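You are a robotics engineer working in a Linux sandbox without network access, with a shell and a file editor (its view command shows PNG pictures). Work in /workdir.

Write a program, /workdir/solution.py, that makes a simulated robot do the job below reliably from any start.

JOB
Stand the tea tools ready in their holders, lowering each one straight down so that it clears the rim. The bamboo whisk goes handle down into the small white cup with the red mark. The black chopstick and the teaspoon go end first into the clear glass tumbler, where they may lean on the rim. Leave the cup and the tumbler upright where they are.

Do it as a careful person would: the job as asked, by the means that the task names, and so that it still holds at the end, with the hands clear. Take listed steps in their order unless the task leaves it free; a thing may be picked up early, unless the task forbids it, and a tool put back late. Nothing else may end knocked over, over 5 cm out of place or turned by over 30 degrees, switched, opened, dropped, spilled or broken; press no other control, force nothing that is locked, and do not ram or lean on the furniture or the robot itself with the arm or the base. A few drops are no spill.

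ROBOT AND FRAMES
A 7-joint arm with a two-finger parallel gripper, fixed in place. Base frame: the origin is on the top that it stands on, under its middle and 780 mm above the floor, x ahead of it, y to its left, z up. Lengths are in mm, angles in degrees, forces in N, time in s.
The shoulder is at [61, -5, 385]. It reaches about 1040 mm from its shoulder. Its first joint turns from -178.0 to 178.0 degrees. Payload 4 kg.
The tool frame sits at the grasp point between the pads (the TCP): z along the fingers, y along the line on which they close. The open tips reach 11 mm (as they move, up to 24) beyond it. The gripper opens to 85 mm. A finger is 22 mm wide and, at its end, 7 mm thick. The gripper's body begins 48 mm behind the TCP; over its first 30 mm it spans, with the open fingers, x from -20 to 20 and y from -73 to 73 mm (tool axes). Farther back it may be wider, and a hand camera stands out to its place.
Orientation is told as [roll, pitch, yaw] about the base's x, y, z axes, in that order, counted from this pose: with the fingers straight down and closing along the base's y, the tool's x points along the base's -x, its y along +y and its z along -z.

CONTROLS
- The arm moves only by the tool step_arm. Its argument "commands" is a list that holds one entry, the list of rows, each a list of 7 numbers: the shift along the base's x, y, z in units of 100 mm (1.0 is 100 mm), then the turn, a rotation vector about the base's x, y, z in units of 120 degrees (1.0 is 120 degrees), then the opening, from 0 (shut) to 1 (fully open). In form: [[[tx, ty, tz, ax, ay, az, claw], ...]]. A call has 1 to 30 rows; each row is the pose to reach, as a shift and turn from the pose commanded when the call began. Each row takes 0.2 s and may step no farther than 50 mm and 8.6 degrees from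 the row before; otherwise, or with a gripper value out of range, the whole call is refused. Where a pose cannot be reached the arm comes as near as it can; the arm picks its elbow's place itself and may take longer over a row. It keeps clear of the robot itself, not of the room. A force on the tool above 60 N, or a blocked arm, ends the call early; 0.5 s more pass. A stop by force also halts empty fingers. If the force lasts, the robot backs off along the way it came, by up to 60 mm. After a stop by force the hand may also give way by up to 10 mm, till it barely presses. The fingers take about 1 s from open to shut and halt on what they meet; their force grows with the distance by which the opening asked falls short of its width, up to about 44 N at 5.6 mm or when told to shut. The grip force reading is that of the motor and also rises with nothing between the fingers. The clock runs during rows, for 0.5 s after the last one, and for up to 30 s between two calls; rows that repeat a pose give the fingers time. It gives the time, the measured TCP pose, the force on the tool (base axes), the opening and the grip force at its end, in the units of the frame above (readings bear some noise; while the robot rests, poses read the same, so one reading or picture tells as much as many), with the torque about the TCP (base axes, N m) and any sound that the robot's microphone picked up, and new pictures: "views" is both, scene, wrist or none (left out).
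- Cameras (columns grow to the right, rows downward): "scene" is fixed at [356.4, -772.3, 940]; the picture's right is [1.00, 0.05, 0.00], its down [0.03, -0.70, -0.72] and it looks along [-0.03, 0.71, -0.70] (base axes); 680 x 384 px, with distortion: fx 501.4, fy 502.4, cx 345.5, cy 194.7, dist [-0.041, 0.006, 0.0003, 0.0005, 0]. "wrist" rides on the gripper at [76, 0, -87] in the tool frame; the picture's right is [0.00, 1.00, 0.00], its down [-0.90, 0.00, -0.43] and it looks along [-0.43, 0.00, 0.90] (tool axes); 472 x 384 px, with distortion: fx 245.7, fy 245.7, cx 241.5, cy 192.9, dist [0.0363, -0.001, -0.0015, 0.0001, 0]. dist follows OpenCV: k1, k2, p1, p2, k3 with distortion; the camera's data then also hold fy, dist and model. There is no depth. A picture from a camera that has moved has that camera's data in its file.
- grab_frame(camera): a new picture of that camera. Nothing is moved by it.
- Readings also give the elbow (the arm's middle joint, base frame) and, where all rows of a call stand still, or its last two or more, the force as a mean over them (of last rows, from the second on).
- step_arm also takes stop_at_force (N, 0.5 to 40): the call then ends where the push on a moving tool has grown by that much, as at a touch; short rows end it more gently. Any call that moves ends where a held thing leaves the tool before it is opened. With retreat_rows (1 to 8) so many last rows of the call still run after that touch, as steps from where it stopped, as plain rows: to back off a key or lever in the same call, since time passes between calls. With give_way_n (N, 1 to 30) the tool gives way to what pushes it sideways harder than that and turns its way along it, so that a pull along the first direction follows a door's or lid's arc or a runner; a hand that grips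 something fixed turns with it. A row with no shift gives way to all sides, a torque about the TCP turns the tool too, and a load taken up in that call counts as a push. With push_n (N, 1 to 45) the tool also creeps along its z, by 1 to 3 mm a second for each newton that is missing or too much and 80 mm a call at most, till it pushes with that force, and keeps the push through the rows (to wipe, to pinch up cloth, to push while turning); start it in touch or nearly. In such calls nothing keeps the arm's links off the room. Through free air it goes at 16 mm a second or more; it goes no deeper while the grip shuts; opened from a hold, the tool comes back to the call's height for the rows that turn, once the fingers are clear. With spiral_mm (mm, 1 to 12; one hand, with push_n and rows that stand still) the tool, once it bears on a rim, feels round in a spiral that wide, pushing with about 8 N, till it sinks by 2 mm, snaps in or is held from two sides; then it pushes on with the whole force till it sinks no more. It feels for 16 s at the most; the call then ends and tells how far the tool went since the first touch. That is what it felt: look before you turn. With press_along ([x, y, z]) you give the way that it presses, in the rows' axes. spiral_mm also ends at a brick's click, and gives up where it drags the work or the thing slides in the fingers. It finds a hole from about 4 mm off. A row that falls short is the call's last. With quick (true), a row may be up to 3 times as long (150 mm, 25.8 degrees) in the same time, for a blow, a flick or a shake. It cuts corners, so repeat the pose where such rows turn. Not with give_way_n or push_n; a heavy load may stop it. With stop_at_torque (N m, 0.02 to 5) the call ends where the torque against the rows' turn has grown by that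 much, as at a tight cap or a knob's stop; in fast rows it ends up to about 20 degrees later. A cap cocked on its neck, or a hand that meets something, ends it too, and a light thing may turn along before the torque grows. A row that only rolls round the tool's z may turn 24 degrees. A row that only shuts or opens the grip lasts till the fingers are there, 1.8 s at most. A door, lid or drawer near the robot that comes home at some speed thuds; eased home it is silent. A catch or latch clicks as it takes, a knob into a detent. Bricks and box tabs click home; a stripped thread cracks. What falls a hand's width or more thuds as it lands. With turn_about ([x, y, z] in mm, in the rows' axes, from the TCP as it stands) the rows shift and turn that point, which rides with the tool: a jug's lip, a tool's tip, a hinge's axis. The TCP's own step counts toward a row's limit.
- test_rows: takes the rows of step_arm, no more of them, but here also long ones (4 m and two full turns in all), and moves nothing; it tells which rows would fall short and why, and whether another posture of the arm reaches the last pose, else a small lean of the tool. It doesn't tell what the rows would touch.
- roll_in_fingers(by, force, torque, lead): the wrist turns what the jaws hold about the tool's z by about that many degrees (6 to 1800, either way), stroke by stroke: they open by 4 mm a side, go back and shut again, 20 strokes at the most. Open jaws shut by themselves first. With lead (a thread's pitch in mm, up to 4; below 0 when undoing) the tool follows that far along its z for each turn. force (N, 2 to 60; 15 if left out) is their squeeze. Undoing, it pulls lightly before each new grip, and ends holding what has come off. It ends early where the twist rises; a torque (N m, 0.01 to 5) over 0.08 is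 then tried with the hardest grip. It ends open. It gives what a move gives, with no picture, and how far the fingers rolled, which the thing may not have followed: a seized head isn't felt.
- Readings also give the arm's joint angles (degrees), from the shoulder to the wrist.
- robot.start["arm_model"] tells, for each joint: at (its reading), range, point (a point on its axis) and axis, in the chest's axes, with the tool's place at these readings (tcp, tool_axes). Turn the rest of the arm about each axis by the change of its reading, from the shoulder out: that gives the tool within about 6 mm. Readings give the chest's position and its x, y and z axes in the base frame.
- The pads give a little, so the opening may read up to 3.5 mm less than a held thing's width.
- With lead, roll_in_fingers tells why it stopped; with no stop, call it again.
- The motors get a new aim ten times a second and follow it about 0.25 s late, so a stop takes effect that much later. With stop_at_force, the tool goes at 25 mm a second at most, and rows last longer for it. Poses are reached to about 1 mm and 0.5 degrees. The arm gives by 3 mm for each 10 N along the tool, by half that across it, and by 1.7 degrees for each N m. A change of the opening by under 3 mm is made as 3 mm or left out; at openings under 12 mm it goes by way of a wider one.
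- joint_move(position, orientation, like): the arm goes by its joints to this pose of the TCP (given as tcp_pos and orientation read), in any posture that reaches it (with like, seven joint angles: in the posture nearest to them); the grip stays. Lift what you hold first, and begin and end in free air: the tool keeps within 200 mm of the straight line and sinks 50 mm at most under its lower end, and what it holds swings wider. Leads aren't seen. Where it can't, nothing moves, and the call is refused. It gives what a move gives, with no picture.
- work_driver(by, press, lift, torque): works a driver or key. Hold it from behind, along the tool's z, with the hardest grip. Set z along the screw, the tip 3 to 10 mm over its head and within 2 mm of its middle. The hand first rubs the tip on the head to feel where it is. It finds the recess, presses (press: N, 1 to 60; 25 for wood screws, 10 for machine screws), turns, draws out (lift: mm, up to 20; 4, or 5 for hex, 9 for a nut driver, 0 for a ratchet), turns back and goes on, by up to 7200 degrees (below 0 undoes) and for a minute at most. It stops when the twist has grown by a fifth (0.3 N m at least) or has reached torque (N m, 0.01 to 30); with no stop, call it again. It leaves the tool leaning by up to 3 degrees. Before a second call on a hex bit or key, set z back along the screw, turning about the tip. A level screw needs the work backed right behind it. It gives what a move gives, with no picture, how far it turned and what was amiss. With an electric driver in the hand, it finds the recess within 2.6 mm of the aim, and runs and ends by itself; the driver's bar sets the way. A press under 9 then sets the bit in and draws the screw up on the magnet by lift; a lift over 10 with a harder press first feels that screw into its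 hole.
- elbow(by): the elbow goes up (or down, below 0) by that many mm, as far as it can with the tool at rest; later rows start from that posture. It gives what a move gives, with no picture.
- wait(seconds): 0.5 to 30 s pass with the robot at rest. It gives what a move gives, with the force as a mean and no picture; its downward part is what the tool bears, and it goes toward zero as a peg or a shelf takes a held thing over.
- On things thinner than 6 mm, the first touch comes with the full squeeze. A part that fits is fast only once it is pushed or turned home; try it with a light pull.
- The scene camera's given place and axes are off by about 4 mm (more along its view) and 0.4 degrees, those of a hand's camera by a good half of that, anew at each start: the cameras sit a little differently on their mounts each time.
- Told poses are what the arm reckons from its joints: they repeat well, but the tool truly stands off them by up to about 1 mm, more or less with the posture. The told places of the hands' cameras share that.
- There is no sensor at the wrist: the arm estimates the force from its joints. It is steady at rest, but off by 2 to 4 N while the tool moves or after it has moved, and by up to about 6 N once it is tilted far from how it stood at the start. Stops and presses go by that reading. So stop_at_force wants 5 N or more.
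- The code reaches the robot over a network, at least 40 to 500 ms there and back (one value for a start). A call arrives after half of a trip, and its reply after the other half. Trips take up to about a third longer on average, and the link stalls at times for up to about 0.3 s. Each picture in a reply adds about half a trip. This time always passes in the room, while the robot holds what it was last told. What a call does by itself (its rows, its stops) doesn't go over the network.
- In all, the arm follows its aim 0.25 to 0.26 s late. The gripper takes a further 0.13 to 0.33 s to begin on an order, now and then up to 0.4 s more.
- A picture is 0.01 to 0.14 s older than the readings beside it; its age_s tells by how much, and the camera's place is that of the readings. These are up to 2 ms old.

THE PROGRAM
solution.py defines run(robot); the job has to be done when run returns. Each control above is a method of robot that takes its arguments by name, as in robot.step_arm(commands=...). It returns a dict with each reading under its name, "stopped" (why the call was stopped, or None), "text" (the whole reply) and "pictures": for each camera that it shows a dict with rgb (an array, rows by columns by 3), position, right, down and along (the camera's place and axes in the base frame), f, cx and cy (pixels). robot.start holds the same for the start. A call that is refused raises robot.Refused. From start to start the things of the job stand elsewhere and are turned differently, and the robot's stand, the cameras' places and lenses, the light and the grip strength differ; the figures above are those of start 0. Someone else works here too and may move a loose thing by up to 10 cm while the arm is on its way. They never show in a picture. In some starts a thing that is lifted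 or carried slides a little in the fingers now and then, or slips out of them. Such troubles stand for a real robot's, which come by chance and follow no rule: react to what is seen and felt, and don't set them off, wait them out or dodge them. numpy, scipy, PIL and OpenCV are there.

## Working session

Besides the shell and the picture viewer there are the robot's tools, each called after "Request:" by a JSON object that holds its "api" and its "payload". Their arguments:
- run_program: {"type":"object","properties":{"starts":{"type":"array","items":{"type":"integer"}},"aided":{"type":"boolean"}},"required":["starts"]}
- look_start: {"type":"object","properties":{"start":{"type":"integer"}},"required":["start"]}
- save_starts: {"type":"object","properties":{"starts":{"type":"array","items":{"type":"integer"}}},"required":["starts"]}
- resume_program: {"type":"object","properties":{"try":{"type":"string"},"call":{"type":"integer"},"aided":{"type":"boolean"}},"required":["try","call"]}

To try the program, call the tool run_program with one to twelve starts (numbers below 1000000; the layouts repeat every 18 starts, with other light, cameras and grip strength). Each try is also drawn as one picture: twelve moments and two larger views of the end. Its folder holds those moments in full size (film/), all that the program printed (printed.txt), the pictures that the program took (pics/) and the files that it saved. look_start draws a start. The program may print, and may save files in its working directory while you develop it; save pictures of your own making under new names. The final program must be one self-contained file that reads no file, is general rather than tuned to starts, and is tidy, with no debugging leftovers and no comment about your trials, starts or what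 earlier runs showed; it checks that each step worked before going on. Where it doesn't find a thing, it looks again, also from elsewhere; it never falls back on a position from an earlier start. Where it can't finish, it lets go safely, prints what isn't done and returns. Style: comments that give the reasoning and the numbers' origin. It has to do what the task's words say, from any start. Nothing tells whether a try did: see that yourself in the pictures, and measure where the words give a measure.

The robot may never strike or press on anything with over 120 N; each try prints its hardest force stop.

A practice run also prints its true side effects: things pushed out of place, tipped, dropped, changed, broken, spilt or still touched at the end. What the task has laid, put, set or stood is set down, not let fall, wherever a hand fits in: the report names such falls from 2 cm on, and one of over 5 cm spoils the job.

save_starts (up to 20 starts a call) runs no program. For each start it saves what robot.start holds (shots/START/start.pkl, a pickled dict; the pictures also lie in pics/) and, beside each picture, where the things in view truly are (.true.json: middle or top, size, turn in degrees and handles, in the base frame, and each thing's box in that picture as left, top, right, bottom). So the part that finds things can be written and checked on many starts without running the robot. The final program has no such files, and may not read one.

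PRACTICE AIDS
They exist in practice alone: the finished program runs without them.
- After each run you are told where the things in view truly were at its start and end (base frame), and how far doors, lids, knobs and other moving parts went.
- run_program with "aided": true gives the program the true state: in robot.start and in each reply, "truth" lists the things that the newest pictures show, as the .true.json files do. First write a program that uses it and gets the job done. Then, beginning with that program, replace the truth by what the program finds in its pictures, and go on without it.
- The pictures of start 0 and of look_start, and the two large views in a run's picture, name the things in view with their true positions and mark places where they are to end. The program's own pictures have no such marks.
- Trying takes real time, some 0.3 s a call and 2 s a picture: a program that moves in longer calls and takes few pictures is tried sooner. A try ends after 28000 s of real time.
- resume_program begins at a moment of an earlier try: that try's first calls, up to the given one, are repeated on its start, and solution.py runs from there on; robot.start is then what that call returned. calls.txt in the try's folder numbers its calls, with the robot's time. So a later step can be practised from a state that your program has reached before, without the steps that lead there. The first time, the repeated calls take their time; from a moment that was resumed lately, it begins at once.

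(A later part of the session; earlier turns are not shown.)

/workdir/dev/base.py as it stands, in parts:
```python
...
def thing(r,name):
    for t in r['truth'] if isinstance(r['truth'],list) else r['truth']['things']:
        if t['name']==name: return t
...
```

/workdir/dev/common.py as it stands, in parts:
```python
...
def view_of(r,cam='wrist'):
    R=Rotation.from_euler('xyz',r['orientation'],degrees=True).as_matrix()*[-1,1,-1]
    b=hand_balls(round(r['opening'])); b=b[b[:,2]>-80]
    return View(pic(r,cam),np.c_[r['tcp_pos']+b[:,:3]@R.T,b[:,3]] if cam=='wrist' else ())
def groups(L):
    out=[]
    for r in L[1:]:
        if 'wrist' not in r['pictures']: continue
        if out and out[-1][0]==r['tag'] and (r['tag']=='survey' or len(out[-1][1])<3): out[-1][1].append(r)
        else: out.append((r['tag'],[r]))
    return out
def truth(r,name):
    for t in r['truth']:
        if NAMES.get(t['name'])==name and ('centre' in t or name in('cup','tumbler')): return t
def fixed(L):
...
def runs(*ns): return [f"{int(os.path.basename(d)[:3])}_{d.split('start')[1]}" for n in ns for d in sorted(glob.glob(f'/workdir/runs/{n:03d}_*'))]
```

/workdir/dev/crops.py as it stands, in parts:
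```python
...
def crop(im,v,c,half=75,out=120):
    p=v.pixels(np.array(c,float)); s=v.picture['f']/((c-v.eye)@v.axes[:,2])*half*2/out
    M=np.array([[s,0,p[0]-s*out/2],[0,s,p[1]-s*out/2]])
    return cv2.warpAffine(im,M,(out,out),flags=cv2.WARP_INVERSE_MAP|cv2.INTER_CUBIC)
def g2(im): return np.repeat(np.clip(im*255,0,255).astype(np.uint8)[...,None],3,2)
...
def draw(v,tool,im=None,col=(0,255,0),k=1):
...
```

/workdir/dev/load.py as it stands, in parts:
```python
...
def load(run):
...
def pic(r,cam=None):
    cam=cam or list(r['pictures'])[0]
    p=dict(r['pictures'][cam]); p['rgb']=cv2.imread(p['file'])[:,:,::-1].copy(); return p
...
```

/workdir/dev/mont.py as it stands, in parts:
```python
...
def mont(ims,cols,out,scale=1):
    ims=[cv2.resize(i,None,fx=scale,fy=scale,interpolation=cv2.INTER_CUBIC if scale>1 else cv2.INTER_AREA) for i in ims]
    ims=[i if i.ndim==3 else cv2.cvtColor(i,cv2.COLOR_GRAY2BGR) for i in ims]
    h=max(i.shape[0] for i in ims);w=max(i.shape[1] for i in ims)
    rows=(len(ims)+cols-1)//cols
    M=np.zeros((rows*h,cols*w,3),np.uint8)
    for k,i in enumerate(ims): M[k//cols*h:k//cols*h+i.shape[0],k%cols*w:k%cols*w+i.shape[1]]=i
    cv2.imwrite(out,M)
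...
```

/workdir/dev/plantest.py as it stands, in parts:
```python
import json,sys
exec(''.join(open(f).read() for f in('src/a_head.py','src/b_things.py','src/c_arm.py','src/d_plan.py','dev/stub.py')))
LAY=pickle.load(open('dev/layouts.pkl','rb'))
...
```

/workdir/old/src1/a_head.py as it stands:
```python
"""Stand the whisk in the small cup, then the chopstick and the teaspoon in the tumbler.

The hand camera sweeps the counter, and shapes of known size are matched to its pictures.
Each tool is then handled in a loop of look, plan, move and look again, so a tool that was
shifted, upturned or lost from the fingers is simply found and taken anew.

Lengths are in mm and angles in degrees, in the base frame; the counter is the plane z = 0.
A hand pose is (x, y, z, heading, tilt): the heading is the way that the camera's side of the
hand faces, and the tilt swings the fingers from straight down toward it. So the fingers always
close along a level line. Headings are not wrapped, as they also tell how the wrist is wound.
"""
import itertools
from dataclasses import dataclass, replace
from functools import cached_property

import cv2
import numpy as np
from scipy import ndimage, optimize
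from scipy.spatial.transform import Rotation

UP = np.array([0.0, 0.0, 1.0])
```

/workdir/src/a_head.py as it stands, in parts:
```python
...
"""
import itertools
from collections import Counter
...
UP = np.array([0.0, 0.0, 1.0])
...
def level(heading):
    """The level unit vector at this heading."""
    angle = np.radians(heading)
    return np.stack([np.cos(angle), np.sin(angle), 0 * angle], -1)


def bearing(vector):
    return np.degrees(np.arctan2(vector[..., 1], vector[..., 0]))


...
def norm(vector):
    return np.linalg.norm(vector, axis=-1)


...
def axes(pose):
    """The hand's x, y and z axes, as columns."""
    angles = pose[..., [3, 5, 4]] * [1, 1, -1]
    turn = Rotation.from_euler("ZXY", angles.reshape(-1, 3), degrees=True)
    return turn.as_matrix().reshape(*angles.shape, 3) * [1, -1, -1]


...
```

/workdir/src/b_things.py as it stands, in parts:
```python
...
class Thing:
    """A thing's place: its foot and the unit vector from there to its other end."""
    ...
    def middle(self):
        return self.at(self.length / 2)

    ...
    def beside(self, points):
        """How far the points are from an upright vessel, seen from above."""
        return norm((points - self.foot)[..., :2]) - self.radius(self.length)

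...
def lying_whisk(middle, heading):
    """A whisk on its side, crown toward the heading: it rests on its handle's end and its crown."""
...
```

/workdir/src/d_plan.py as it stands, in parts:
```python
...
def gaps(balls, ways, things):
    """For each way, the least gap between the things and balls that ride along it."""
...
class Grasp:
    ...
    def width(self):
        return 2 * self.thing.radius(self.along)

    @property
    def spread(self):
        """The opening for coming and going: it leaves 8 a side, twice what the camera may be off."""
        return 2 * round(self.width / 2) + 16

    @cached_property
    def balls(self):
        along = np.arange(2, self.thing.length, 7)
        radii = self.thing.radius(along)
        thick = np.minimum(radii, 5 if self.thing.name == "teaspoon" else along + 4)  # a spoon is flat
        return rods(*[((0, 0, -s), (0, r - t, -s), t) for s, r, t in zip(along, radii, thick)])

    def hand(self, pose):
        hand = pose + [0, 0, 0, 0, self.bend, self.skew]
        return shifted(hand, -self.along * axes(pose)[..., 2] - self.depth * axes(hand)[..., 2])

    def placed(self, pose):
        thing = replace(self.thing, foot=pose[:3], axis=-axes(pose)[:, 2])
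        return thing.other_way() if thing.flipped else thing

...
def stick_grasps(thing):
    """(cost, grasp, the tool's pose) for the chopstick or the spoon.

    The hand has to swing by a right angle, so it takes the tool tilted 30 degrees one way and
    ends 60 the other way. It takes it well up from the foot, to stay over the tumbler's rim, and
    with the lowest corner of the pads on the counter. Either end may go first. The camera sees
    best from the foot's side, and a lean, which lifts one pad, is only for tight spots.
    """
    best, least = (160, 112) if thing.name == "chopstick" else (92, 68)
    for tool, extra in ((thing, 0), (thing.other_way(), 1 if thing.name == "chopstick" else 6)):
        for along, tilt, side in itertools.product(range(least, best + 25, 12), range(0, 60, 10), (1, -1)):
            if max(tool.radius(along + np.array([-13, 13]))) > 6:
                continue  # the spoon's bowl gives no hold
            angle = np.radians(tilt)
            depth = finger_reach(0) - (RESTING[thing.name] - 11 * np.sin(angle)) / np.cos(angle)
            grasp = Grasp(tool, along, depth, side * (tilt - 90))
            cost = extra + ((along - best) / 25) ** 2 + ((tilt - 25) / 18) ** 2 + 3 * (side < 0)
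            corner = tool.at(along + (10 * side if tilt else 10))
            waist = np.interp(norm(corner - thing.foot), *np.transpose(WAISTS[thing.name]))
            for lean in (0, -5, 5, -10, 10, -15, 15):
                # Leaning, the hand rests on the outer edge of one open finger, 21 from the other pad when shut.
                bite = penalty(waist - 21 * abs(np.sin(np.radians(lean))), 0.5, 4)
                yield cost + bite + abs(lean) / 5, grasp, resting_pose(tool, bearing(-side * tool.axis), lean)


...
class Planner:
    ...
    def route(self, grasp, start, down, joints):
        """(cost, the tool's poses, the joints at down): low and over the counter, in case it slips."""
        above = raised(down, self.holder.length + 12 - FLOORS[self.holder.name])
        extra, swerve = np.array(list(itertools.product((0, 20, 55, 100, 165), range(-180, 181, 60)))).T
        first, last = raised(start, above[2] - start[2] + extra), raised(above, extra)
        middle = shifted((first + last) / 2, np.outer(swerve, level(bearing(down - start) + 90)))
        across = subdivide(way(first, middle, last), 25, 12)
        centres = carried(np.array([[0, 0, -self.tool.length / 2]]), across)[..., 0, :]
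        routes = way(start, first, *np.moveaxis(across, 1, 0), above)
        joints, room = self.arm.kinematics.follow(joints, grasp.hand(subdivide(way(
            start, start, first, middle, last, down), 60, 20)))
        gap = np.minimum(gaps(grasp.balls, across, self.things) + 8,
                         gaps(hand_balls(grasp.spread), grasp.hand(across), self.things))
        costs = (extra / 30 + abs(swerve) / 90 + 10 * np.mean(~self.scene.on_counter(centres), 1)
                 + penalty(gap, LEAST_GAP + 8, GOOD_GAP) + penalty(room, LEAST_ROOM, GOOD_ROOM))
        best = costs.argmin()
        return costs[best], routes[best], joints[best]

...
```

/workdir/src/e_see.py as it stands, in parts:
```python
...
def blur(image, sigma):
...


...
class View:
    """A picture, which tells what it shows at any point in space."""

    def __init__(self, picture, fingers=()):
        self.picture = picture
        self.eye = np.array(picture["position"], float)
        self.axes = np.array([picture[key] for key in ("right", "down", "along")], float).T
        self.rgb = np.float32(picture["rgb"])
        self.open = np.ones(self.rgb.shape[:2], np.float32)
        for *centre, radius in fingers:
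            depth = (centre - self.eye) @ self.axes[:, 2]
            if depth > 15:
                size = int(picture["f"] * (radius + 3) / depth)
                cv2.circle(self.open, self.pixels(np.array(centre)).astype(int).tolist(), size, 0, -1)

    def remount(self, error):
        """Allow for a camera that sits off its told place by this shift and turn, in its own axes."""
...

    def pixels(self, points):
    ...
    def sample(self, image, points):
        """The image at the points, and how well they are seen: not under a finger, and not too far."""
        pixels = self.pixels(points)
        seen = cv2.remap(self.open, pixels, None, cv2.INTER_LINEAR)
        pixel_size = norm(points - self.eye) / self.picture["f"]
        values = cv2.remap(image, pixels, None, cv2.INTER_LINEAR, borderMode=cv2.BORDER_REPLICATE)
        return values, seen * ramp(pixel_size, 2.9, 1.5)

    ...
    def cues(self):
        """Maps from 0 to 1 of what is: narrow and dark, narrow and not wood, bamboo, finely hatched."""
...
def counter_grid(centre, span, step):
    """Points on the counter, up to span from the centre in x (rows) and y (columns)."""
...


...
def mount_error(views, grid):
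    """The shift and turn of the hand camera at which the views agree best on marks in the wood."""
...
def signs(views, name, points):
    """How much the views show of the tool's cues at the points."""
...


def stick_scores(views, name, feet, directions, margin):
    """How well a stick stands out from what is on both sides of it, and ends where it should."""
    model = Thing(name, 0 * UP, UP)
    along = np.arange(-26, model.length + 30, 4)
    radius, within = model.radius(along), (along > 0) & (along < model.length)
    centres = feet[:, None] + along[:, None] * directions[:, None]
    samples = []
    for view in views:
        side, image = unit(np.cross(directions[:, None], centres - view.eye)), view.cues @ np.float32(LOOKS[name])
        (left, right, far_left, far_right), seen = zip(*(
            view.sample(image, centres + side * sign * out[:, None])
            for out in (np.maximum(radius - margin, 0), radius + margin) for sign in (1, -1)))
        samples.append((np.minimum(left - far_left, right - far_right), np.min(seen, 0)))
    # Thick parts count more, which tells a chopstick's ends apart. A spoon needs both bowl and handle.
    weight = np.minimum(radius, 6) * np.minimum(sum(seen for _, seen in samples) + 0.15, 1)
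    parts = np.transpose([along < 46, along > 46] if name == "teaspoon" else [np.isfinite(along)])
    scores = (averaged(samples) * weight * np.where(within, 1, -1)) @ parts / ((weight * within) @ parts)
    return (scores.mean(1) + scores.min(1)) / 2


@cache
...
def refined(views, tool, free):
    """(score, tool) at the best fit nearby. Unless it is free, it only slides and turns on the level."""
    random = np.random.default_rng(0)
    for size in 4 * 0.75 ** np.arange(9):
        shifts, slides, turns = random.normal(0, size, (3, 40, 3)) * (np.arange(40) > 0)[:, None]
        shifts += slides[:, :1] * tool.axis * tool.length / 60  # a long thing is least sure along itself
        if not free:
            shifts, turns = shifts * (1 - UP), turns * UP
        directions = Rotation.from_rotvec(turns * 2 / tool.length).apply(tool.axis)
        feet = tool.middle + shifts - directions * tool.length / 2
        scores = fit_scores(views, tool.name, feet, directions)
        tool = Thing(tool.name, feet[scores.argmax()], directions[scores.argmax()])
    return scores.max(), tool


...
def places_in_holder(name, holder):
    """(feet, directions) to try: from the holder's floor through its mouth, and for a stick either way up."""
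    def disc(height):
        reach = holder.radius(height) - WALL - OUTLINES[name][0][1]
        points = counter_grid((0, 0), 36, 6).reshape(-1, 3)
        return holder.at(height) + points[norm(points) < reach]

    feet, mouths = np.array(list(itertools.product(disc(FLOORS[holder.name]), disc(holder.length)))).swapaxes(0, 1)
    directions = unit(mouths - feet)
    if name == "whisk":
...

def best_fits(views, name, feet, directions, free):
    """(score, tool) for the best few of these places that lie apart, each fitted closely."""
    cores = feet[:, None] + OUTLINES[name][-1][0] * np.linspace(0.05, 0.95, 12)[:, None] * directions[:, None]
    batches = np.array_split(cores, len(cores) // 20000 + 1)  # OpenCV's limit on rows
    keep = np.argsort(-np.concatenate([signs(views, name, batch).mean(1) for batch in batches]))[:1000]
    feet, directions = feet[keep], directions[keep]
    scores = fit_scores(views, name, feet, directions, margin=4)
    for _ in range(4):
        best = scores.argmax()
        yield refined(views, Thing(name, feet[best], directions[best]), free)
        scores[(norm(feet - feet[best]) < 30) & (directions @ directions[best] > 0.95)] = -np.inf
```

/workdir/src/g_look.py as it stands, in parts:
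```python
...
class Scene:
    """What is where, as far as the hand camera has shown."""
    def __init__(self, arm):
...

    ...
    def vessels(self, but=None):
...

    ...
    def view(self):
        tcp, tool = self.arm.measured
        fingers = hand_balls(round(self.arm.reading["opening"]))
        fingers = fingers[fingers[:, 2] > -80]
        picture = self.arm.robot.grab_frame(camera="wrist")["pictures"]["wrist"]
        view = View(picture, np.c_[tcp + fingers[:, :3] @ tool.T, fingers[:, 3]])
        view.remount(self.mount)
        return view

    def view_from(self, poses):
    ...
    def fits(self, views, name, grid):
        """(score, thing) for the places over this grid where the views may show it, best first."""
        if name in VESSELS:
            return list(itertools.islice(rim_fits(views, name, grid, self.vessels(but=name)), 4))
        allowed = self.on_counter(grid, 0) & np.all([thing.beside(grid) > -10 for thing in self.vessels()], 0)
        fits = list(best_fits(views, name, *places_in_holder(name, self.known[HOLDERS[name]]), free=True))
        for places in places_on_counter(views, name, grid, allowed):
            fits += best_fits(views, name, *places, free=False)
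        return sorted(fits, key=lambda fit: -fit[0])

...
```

```bash
cd /workdir && export OMP_NUM_THREADS=1 OPENBLAS_NUM_THREADS=1 && python3 - <<'E'
import sys; sys.path.insert(0,'dev'); from sub import sub
f='d_plan.py'
sub(f,'(160, 112) if thing.name','(136, 100) if thing.name')
sub(f,'range(least, best + 25, 12)','range(least, best + 37, 12)')
sub(f,'''    def hand(self, pose):''','''    @cached_property
    def fan(self):
        """The room that the tool takes up if it slides round in the fingers, by up to 16 degrees."""
        turns, pivot = Rotation.from_euler("y", [[-16], [-8], [0], [8], [16]], degrees=True), -self.along * UP
        return np.vstack([np.c_[turn.apply(self.balls[:, :3] - pivot) + pivot, self.balls[:, 3]] for turn in turns])

    def hand(self, pose):''')
sub(f,'self.holder.length + 12 - FLOORS','self.holder.length + 24 - FLOORS')
sub(f,'gaps(grasp.balls, across, self.things) + 8','gaps(grasp.fan, across, self.things)')
f='e_see.py'
sub(f,'''Unless it is free, it only slides and turns on the level."""''','''Its lower end stays at its height; if it is free, the other need not."""''')
sub(f,'''        if not free:
            shifts, turns = shifts * (1 - UP), turns * UP
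        directions = Rotation.from_rotvec(turns * 2 / tool.length).apply(tool.axis)
''','''        directions = Rotation.from_rotvec(turns * (1 if free else UP) * 2 / tool.length).apply(tool.axis)
        shifts[:, 2] = (abs(directions[:, 2]) - abs(tool.axis[2])) * tool.length / 2
''')
E
cd dev; cat >> common.py <<'E'
class Dummy: pass
def scene_at(ev):
    sc=Scene(None); sc.inland+=100; sc.known={k:Thing(*t) for k,t in ev['known'].items()}; sc.obstacles=[Thing(*t) for t in ev['obstacles']]; return sc
def views_at(L,ev,n=3):
    prev=max([e['i'] for e in L[0]['events'] if e['i']<ev['i'] and e['args'][0] in('look','survey','close')]+[0])
    rs=[r for r in L[prev+1:ev['i']+1] if 'wrist' in r['pictures']][-n:]; V=[view_of(r) for r in rs]
    for v in V: v.remount(ev['mount'])
    return rs,V
def fmt(a): return f"<{a.middle[0]:.0f},{a.middle[1]:.0f},{a.middle[2]:.0f} t{np.degrees(np.arccos(np.clip(a.axis[2],-1,1))):.0f} h{bearing(-a.axis):.0f}>"
E
cat > t9.py <<'E'
from crops import *
ims=[]
for run,idx in (('10_54',(71,95,248)),('10_56',(73,212)),('10_59',(73,166,207))):
    L=load(run)
    for ev in L[0]['events']:
        if ev['i'] in idx and ev['args'][0]=='look':
            n=ev['args'][1]; rs,V=views_at(L,ev); sc=scene_at(ev); h=sc.known[HOLDERS[n]]
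            t=[truth(r,n) for r in rs if truth(r,n)][-1]
            fits=sc.fits(V,n,counter_grid(h.foot,200,2))
            print(run,ev['i'],n,t['centre'],t['yaw'],t['tilt'],*[f"{s:.2f} {fmt(f)}" for s,f in fits[:2]],'out %.2f'%max(s for s,f in fits if h.beside(f.middle)>15))
            for v in V: ims.append(crop(draw(v,fits[0][1]) if v is V[0] else v.picture['rgb'][:,:,::-1],v,h.at(70),95,230))
mont(ims,6,'v.png',1)
E
python3 t9.py
```

```text
10_54 71 whisk [487.0, 164.0, 59.0] 82.0 0 0.23 <486,163,59 t3 h116> 0.19 <521,-33,54 t180 h-180> out 0.19
10_54 95 whisk [487.0, 164.0, 59.0] 82.0 0 0.17 <486,163,59 t1 h-151> 0.13 <492,154,57 t14 h41> out 0.09
10_54 248 teaspoon [377.0, -76.0, 70.0] -118.0 60 0.10 <355,-90,68 t143 h155> 0.08 <365,-101,81 t7 h-51> out 0.07
10_56 73 whisk [835.0, 117.0, 59.0] 44.0 0 0.21 <638,28,21 t79 h131> 0.20 <634,44,21 t79 h110> out 0.21
10_56 212 teaspoon [380.0, -156.0, 79.0] 49.0 77 0.09 <372,-128,69 t35 h-9> 0.08 <365,-128,79 t17 h-27> out 0.04
10_59 73 whisk [721.0, 218.0, 59.0] -134.0 0 0.18 <733,30,21 t79 h-141> 0.18 <642,15,21 t79 h102> out 0.18
10_59 166 teaspoon [367.0, -147.0, 68.0] -119.0 58 0.12 <374,-178,74 t27 h160> 0.10 <372,-173,71 t147 h-34> out 0.05
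10_59 207 teaspoon [367.0, -147.0, 68.0] -119.0 58 0.08 <365,-171,68 t37 h162> 0.08 <364,-168,67 t142 h-22> out 0.05
```

View /workdir/dev/v.png

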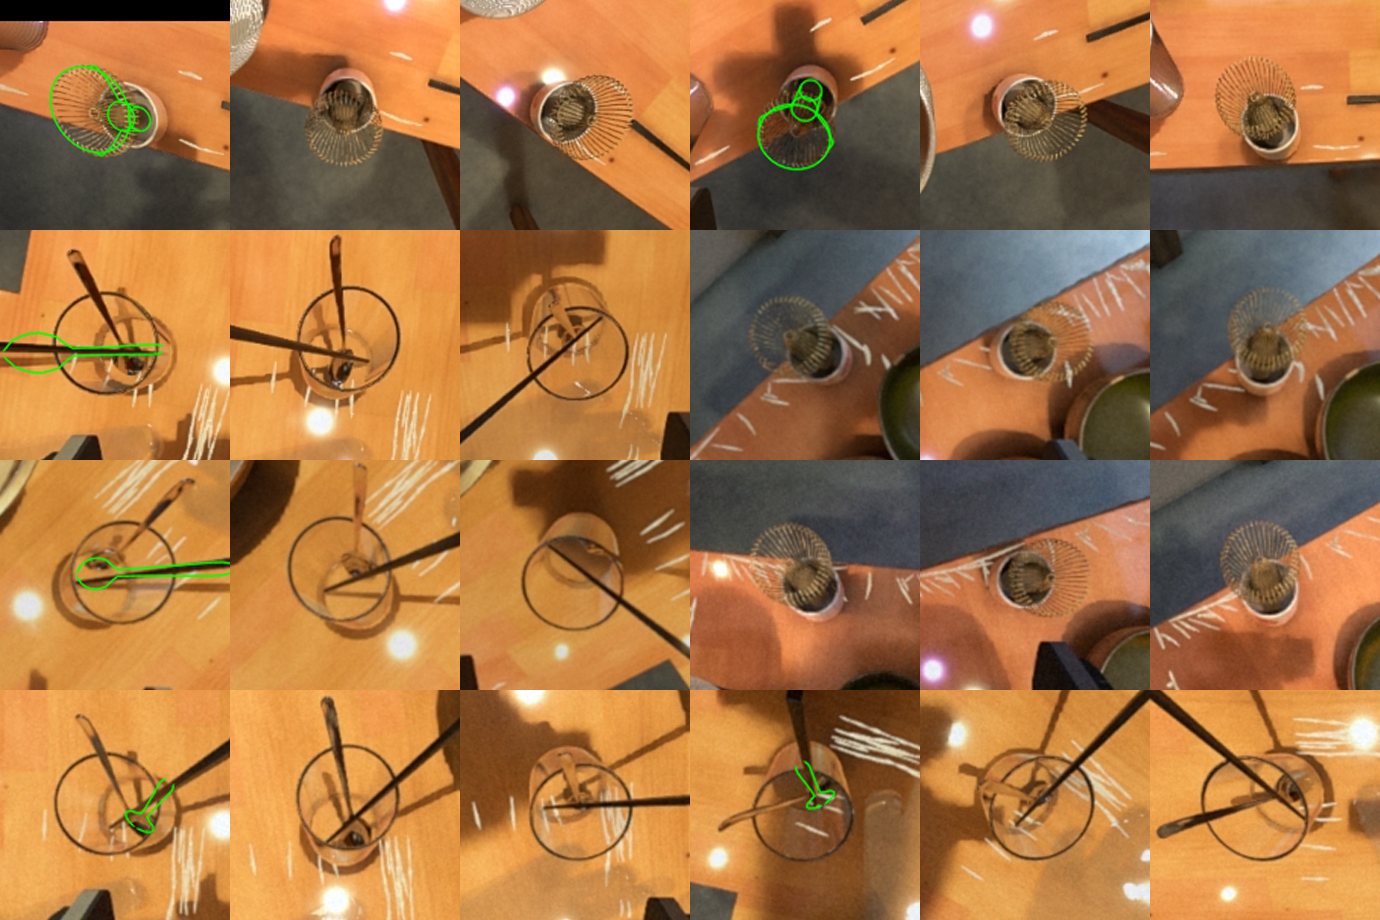

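```bash
cd /workdir && export OMP_NUM_THREADS=1 OPENBLAS_NUM_THREADS=1 && python3 - <<'E'
import sys; sys.path.insert(0,'dev'); from sub import sub
f='e_see.py'
sub(f,'''    def __init__(self, picture, fingers=()):''','''    def __init__(self, picture):''')
sub(f,'''        for *centre, radius in fingers:
            depth = (centre - self.eye) @ self.axes[:, 2]
            if depth > 15:
                size = int(picture["f"] * (radius + 3) / depth)
                cv2.circle(self.open, self.pixels(np.array(centre)).astype(int).tolist(), size, 0, -1)
''','''
    def without(self, centres, radii):
        """The same view with these balls blanked out."""
        view = copy.copy(self)
        view.open = self.open.copy()
        for pixel, radius, depth in zip(self.pixels(centres), radii, (centres - self.eye) @ self.axes[:, 2]):
            if depth > 15:
                cv2.circle(view.open, pixel.round().astype(int).tolist(), round(self.picture["f"] * radius / depth), 0, -1)
        return view
''')
sub(f,"not under a finger, and not too far","not blanked out, and not too far")
sub(f,'''    # Thick parts count more, which tells a chopstick's ends apart. A spoon needs both bowl and handle.
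''','''    # Thick parts count more, which tells a chopstick's ends apart.
''')
sub(f,'''((weight * within) @ parts)
    return (scores.mean(1) + scores.min(1)) / 2
''','''((weight * within) @ parts)
    # A spoon needs both bowl and handle, unless it stands: its bowl then mirrors the wood around it.
    return np.where(abs(directions[:, 2]) > 0.6, scores[:, -1], (scores.mean(1) + scores.min(1)) / 2)
''')
sub(f,'''def best_fits(views, name, feet, directions, free):
    """(score, tool) for the best few of these places that lie apart, each fitted closely."""''','''def best_fits(views, name, feet, directions, vessels, free):
    """(score, tool) for the best few of these places that lie apart and in no vessel, each fitted closely."""''')
sub(f,'''    keep = np.argsort(-np.concatenate([signs(views, name, batch).mean(1) for batch in batches]))[:1000]
''','''    promise = np.concatenate([signs(views, name, batch).mean(1) for batch in batches])
    for vessel in vessels:
        promise[(norm((cores - vessel.foot)[..., :2]) < vessel.radius(cores[..., 2]) - 4).any(1)] = -1
    keep = np.argsort(-promise)[:np.clip(np.sum(promise >= 0), 1, 1000)]
''')
sub(f,'''    def disc(height):
        reach = holder.radius(height) - WALL - OUTLINES[name][0][1]
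        points = counter_grid((0, 0), 36, 6).reshape(-1, 3)
        return holder.at(height) + points[norm(points) < reach]

    feet, mouths = np.array(list(itertools.product(disc(FLOORS[holder.name]), disc(holder.length)))).swapaxes(0, 1)
''','''    def rings(height, shares):
        reach = holder.radius(height) - WALL - OUTLINES[name][0][1]
        return np.vstack([holder.at(height) + share * reach * level(np.arange(0, 360, 300 / (share * reach + 0.5)))
                          for share in shares])

    mouths = rings(holder.length, (0, 0.4, 0.9) if name == "whisk" else (0.95,))  # a stick cannot stand free
    feet, mouths = np.array(list(itertools.product(rings(FLOORS[holder.name], (0, 0.4, 0.7, 1)), mouths))).swapaxes(0, 1)
''')
sub('a_head.py','import itertools','import copy\nimport itertools')
f='g_look.py'
sub(f,'''        picture = self.arm.robot.grab_frame(camera="wrist")["pictures"]["wrist"]
        view = View(picture, np.c_[tcp + fingers[:, :3] @ tool.T, fingers[:, 3]])
        view.remount(self.mount)
        return view
''','''        view = View(self.arm.robot.grab_frame(camera="wrist")["pictures"]["wrist"])
        view.remount(self.mount)
        return view.without(tcp + fingers[:, :3] @ tool.T, fingers[:, 3] + 3)
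''')
sub(f,'''        fits = list(best_fits(views, name, *places_in_holder(name, self.known[HOLDERS[name]]), free=True))
''','''        if name == "teaspoon":  # the chopstick would pass for its handle
            along = np.arange(0, self.known["chopstick"].length, 2)
            views = [view.without(self.known["chopstick"].at(along), np.full(len(along), 3.5)) for view in views]
        fits = list(best_fits(views, name, *places_in_holder(name, self.known[HOLDERS[name]]), [], free=True))
''')
sub(f,"*places, free=False)","*places, self.vessels(), free=False)")
sub('/workdir/dev/common.py',"return View(pic(r,cam),np.c_[r['tcp_pos']+b[:,:3]@R.T,b[:,3]] if cam=='wrist' else ())","return View(pic(r,cam)).without(r['tcp_pos']+b[:,:3]@R.T,b[:,3]+3)")
E
cd dev; cat > looks.py <<'E'
"""collect all close looks with truth; evaluate in-holder and on-counter scores"""
from crops import *
def cases(ns):
  for run in runs(*ns):
    L=load(run)
    if 'events' in L[0]:
        k=0
        for ev in L[0]['events']:
            if ev['args'][0]=='look':
                rs,V=views_at(L,ev); k+=1
                if V and k<14: yield run,L,rs,V,scene_at(ev),ev['args'][1]
    else:
        G=groups(L); F=fixed(L)
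        e=mount_error([view_of(r) for tag,rs in G for r in rs if tag.split()[0] in('survey','look')][:16],counter_grid((480,0),540,2))
        for tag,rs in G:
            if tag.split()[0] in('look','check') and 'stack' not in tag:
                V=[view_of(r) for r in rs]
                for v in V: v.remount(e)
                yield run,L,rs,V,scene_at(dict(known={n:(n,F[n][0],UP) for n in FLOORS},obstacles=[(n,p,UP) for n in F if n not in FLOORS for p in F[n]])),tag.split()[1]
def last_truth(L,i,n):
    for r in L[i::-1]:
        if r['pictures'] and 'truth' in r and truth(r,n): return truth(r,n)
if __name__=='__main__':
  R={}
  for run,L,rs,V,sc,what in cases([*map(int,sys.argv[2:])]):
    for n in sys.argv[1].split(','):
        if what not in(n,HOLDERS[n]) and not(n=='teaspoon' and what=='chopstick'): continue
        t=last_truth(L,rs[-1]['i'],n); c=np.array(t['centre'],float); h=sc.known[HOLDERS[n]]
        inside=h.beside(c)<25 and c[2]>45; ctr=c if what==n else h.foot
        if what=='chopstick' and n!=what and last_truth(L,rs[-1]['i'],what)['centre'][2]<45: continue
        if n=='teaspoon': sc.known['chopstick']=sc.fits(V,'chopstick',counter_grid(ctr,200,2))[0][1]
        fits=sc.fits(V,n,counter_grid(ctr,200,2)); isin=lambda f:h.beside(f.middle)<25 and f.middle[2]>40 and (n!='whisk' or abs(f.foot[2]-5)<1)
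        good=lambda f:norm(f.middle-c)<14 and(n!='whisk' or abs(np.degrees(np.arccos(np.clip(f.axis[2],-1,1)))-t['tilt'])<12)
        key=f"{run}:{rs[-1]['i']}"
        add=lambda k,l:R.setdefault((n,k),[]).append((round(max(l+[0]),2),key))
        if inside: add('in true',[s for s,f in fits if good(f)]); add('in wrongpose/true',[s/max([s for s,f in fits if good(f)]+[.01]) for s,f in fits if isin(f) and not good(f)])
        else:
            add('in false',[s for s,f in fits if isin(f)])
            if what==n: add('on true',[s for s,f in fits if good(f)])
        add('on false',[s for s,f in fits if not isin(f) and norm((f.middle-c)[:2])>40])
  for k,l in R.items():
    l=sorted(l,reverse=not k[1].endswith(' true')); print(k,len(l),'median',l[len(l)//2][0],*[f"{a}({b})" for a,b in l[:5]])
E
(python3 looks.py whisk 7 9 10 > o1.txt &  python3 looks.py teaspoon,chopstick 9 10 > o2.txt; wait); cat o1.txt o2.txt
```

```text
('whisk', 'in false') 38 median 0.13 0.26(7_26:64) 0.26(7_20:64) 0.25(7_21:62) 0.23(7_22:70) 0.21(9_43:43)
('whisk', 'on true') 21 median 0.43 0.27(7_33:55) 0.27(9_37:80) 0.37(10_59:40) 0.38(10_56:40) 0.39(10_54:39)
('whisk', 'on false') 47 median 0.21 0.29(9_37:80) 0.28(9_49:47) 0.28(9_37:46) 0.27(9_49:95) 0.27(7_22:70)
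('whisk', 'in true') 9 median 0.21 0.16(10_56:73) 0.16(10_59:73) 0.17(10_54:95) 0.18(9_41:94) 0.21(9_43:92)
('whisk', 'in wrongpose/true') 9 median 0.77 1.11(9_41:94) 1.06(10_56:73) 0.89(10_59:73) 0.84(10_54:134) 0.77(10_54:71)
('teaspoon', 'in false') 41 median 0.22 0.62(9_37:258) 0.51(9_39:141) 0.45(9_37:290) 0.44(9_37:226) 0.39(10_56:168)
('teaspoon', 'on false') 48 median 0.05 0.1(9_46:93) 0.09(9_49:105) 0.09(9_43:158) 0.09(9_39:150) 0.09(9_37:226)
('chopstick', 'in false') 23 median 0.14 0.44(9_49:151) 0.44(9_49:115) 0.39(9_46:103) 0.24(9_49:105) 0.24(9_46:93)
('chopstick', 'on false') 35 median 0 0.4(9_49:105) 0.26(9_49:191) 0.25(10_54:220) 0.22(9_43:158) 0.22(10_54:203)
('chopstick', 'on true') 12 median 0.56 0.46(10_56:79) 0.48(10_59:81) 0.5(9_39:97) 0.53(9_41:113) 0.54(10_54:142)
('chopstick', 'in true') 12 median 0.54 0.5(10_59:135) 0.51(10_59:116) 0.51(9_37:185) 0.52(10_54:220) 0.53(10_54:203)
('chopstick', 'in wrongpose/true') 12 median 0.38 0.5(9_49:191) 0.49(10_59:135) 0.4(9_37:185) 0.38(9_43:158) 0.38(9_39:141)
('teaspoon', 'on true') 18 median 0.33 0.24(9_41:209) 0.27(10_56:174) 0.27(10_59:128) 0.3(10_56:168) 0.3(9_37:226)
('teaspoon', 'in true') 7 median 0.13 0(10_59:216) 0.09(10_56:253) 0.11(10_56:212) 0.13(10_59:166) 0.16(10_59:207)
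('teaspoon', 'in wrongpose/true') 7 median 1.02 3.79(10_56:253) 2.23(10_59:207) 1.26(10_59:166) 1.02(9_46:200) 0.93(10_56:212)
```

```bash
cd /workdir/dev && export OMP_NUM_THREADS=1 OPENBLAS_NUM_THREADS=1 && cat > t9.py <<'E'
from crops import *
ims=[]
for run,idx in (('10_54',(45,95,248)),('10_56',(48,73,212)),('10_59',(73,166))):
    L=load(run)
    for ev in L[0]['events']:
        if ev['i'] in idx and ev['args'][0]=='look':
            n=ev['args'][1]; rs,V=views_at(L,ev); sc=scene_at(ev); h=sc.known[HOLDERS.get(n,n)]
            for v in V[1:] if n=='teaspoon' else V[:2]: ims+=[crop(im,v,h.at(70),75,135) for im in [v.picture['rgb'][:,:,::-1]]+[g2(v.cues[...,k]) for k in range(4)]]
mont(ims,10,'v.png',1)
E
python3 t9.py
```

```text
(no output)
```

View /workdir/dev/v.png

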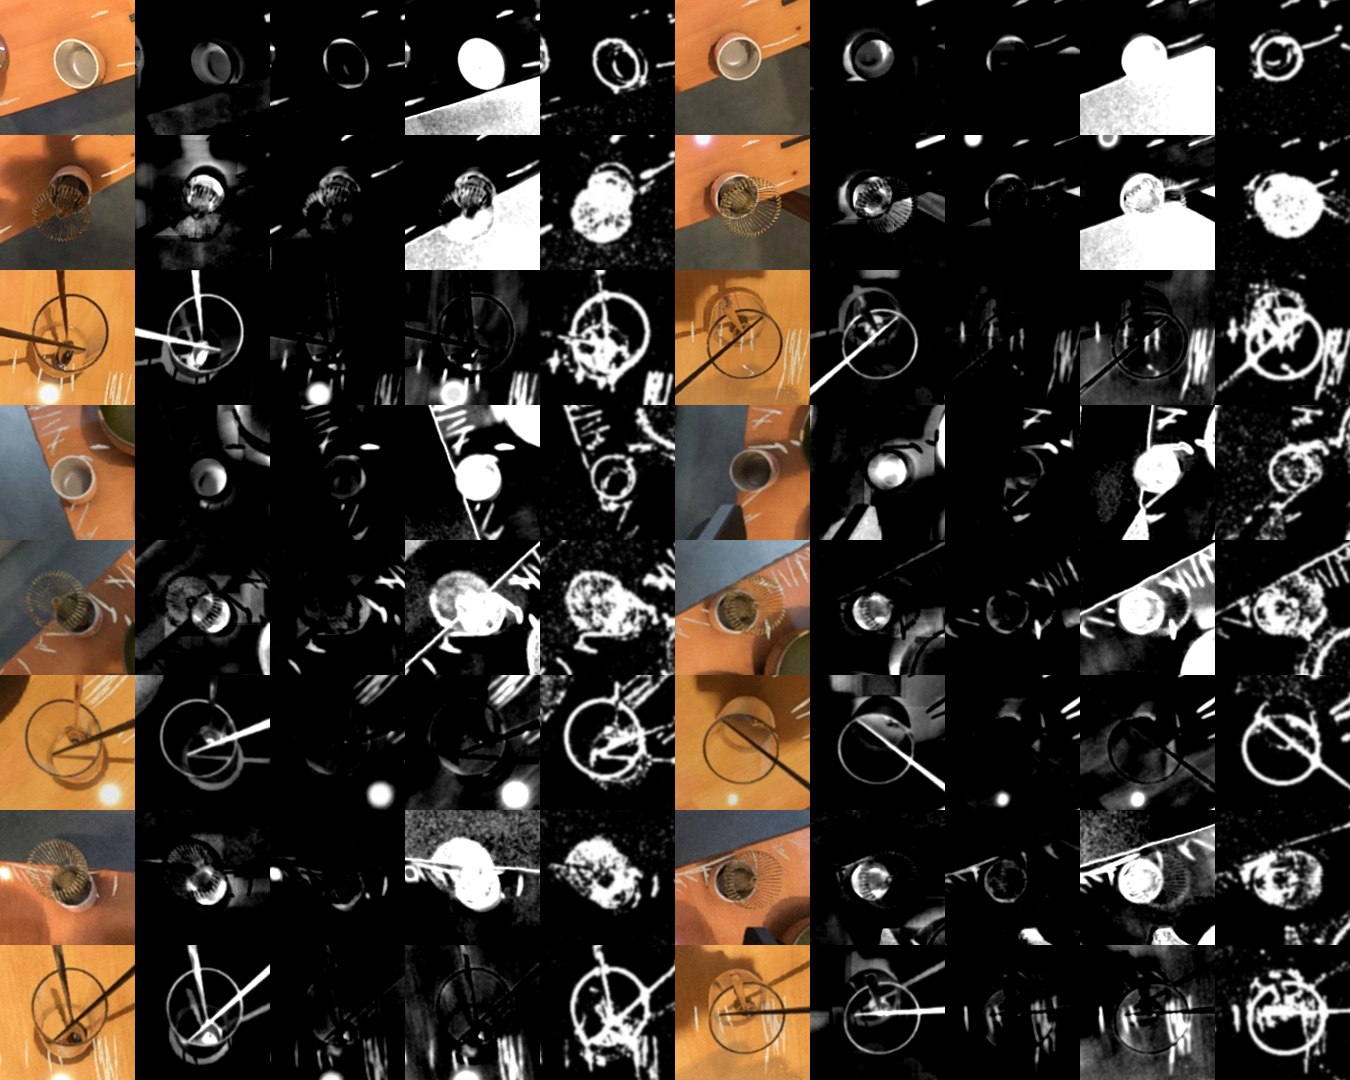

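```bash
cd /workdir/dev && export OMP_NUM_THREADS=1 OPENBLAS_NUM_THREADS=1 && cat > t9.py <<'E'
from looks import *
def col(v,p):
    rgb,seen=v.sample(blur(v.rgb,1.2),np.array(p,float)[None,None]); 
    if seen[0,0]<.3: return None
    L=np.log(blur(v.rgb,.8)+6); wood=(L[...,0]-L[...,2]>.8)&(L[...,0]-L[...,1]>.3)&(v.rgb[...,0]>90)
    l=np.log(rgb[0,0]+6); return np.array([l[1]-l[0]-np.median((L[...,1]-L[...,0])[wood]),l[2]-l[1]-np.median((L[...,2]-L[...,1])[wood])])
R={}
for run,L,rs,V,sc,what in cases([9,10]):
    t=last_truth(L,rs[-1]['i'],'whisk'); c=np.array(t['centre'],float); P={}
    if what=='whisk' and 78<t['tilt']<80:
        w=lying_whisk(c,{'9_37':56,'9_39':45,'9_46':82}[run]); P={'handle':w.at(25),'crown':w.at(80)}
    elif what=='whisk' and t['tilt']>170: P={'invhandle':c+25*UP,'invtop':c+54*UP}
    elif what=='whisk' and t['tilt']<3: P={'core':c+8*UP}
    elif what=='cup':
        k=[o for o in sc.obstacles if o.name=='cup stack'][0].foot;b=[o for o in sc.obstacles if o.name=='mixing bowl'][0].foot
        P={'cup':sc.known['cup'].at(35),'floor':sc.known['cup'].foot+110*level(bearing(k-b)+44.5)}
    for k,p in P.items():
        for v in V:
            x=col(v,p)
            if x is not None: R.setdefault(k,[]).append(x)
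for k,l in R.items(): print(k,len(l),np.quantile(l,[0,.1,.5,.9,1],axis=0).T.round(2).tolist())
E
python3 t9.py
```

```text
cup 30 [[0.15, 0.23, 0.33, 0.37, 0.46], [0.14, 0.35, 0.44, 0.52, 0.6]]
floor 26 [[-0.17, -0.07, 0.38, 0.5, 0.54], [-0.1, -0.02, 0.42, 0.56, 0.58]]
core 48 [[0.02, 0.12, 0.2, 0.25, 0.31], [-0.05, 0.07, 0.19, 0.25, 0.28]]
invhandle 3 [[0.11, 0.13, 0.19, 0.22, 0.23], [0.18, 0.19, 0.23, 0.25, 0.25]]
invtop 3 [[0.22, 0.22, 0.25, 0.25, 0.25], [0.19, 0.2, 0.21, 0.23, 0.23]]
handle 8 [[0.21, 0.22, 0.25, 0.29, 0.3], [-0.09, -0.07, 0.13, 0.19, 0.21]]
crown 9 [[0.17, 0.18, 0.21, 0.25, 0.25], [-0.01, 0.05, 0.15, 0.19, 0.21]]
```

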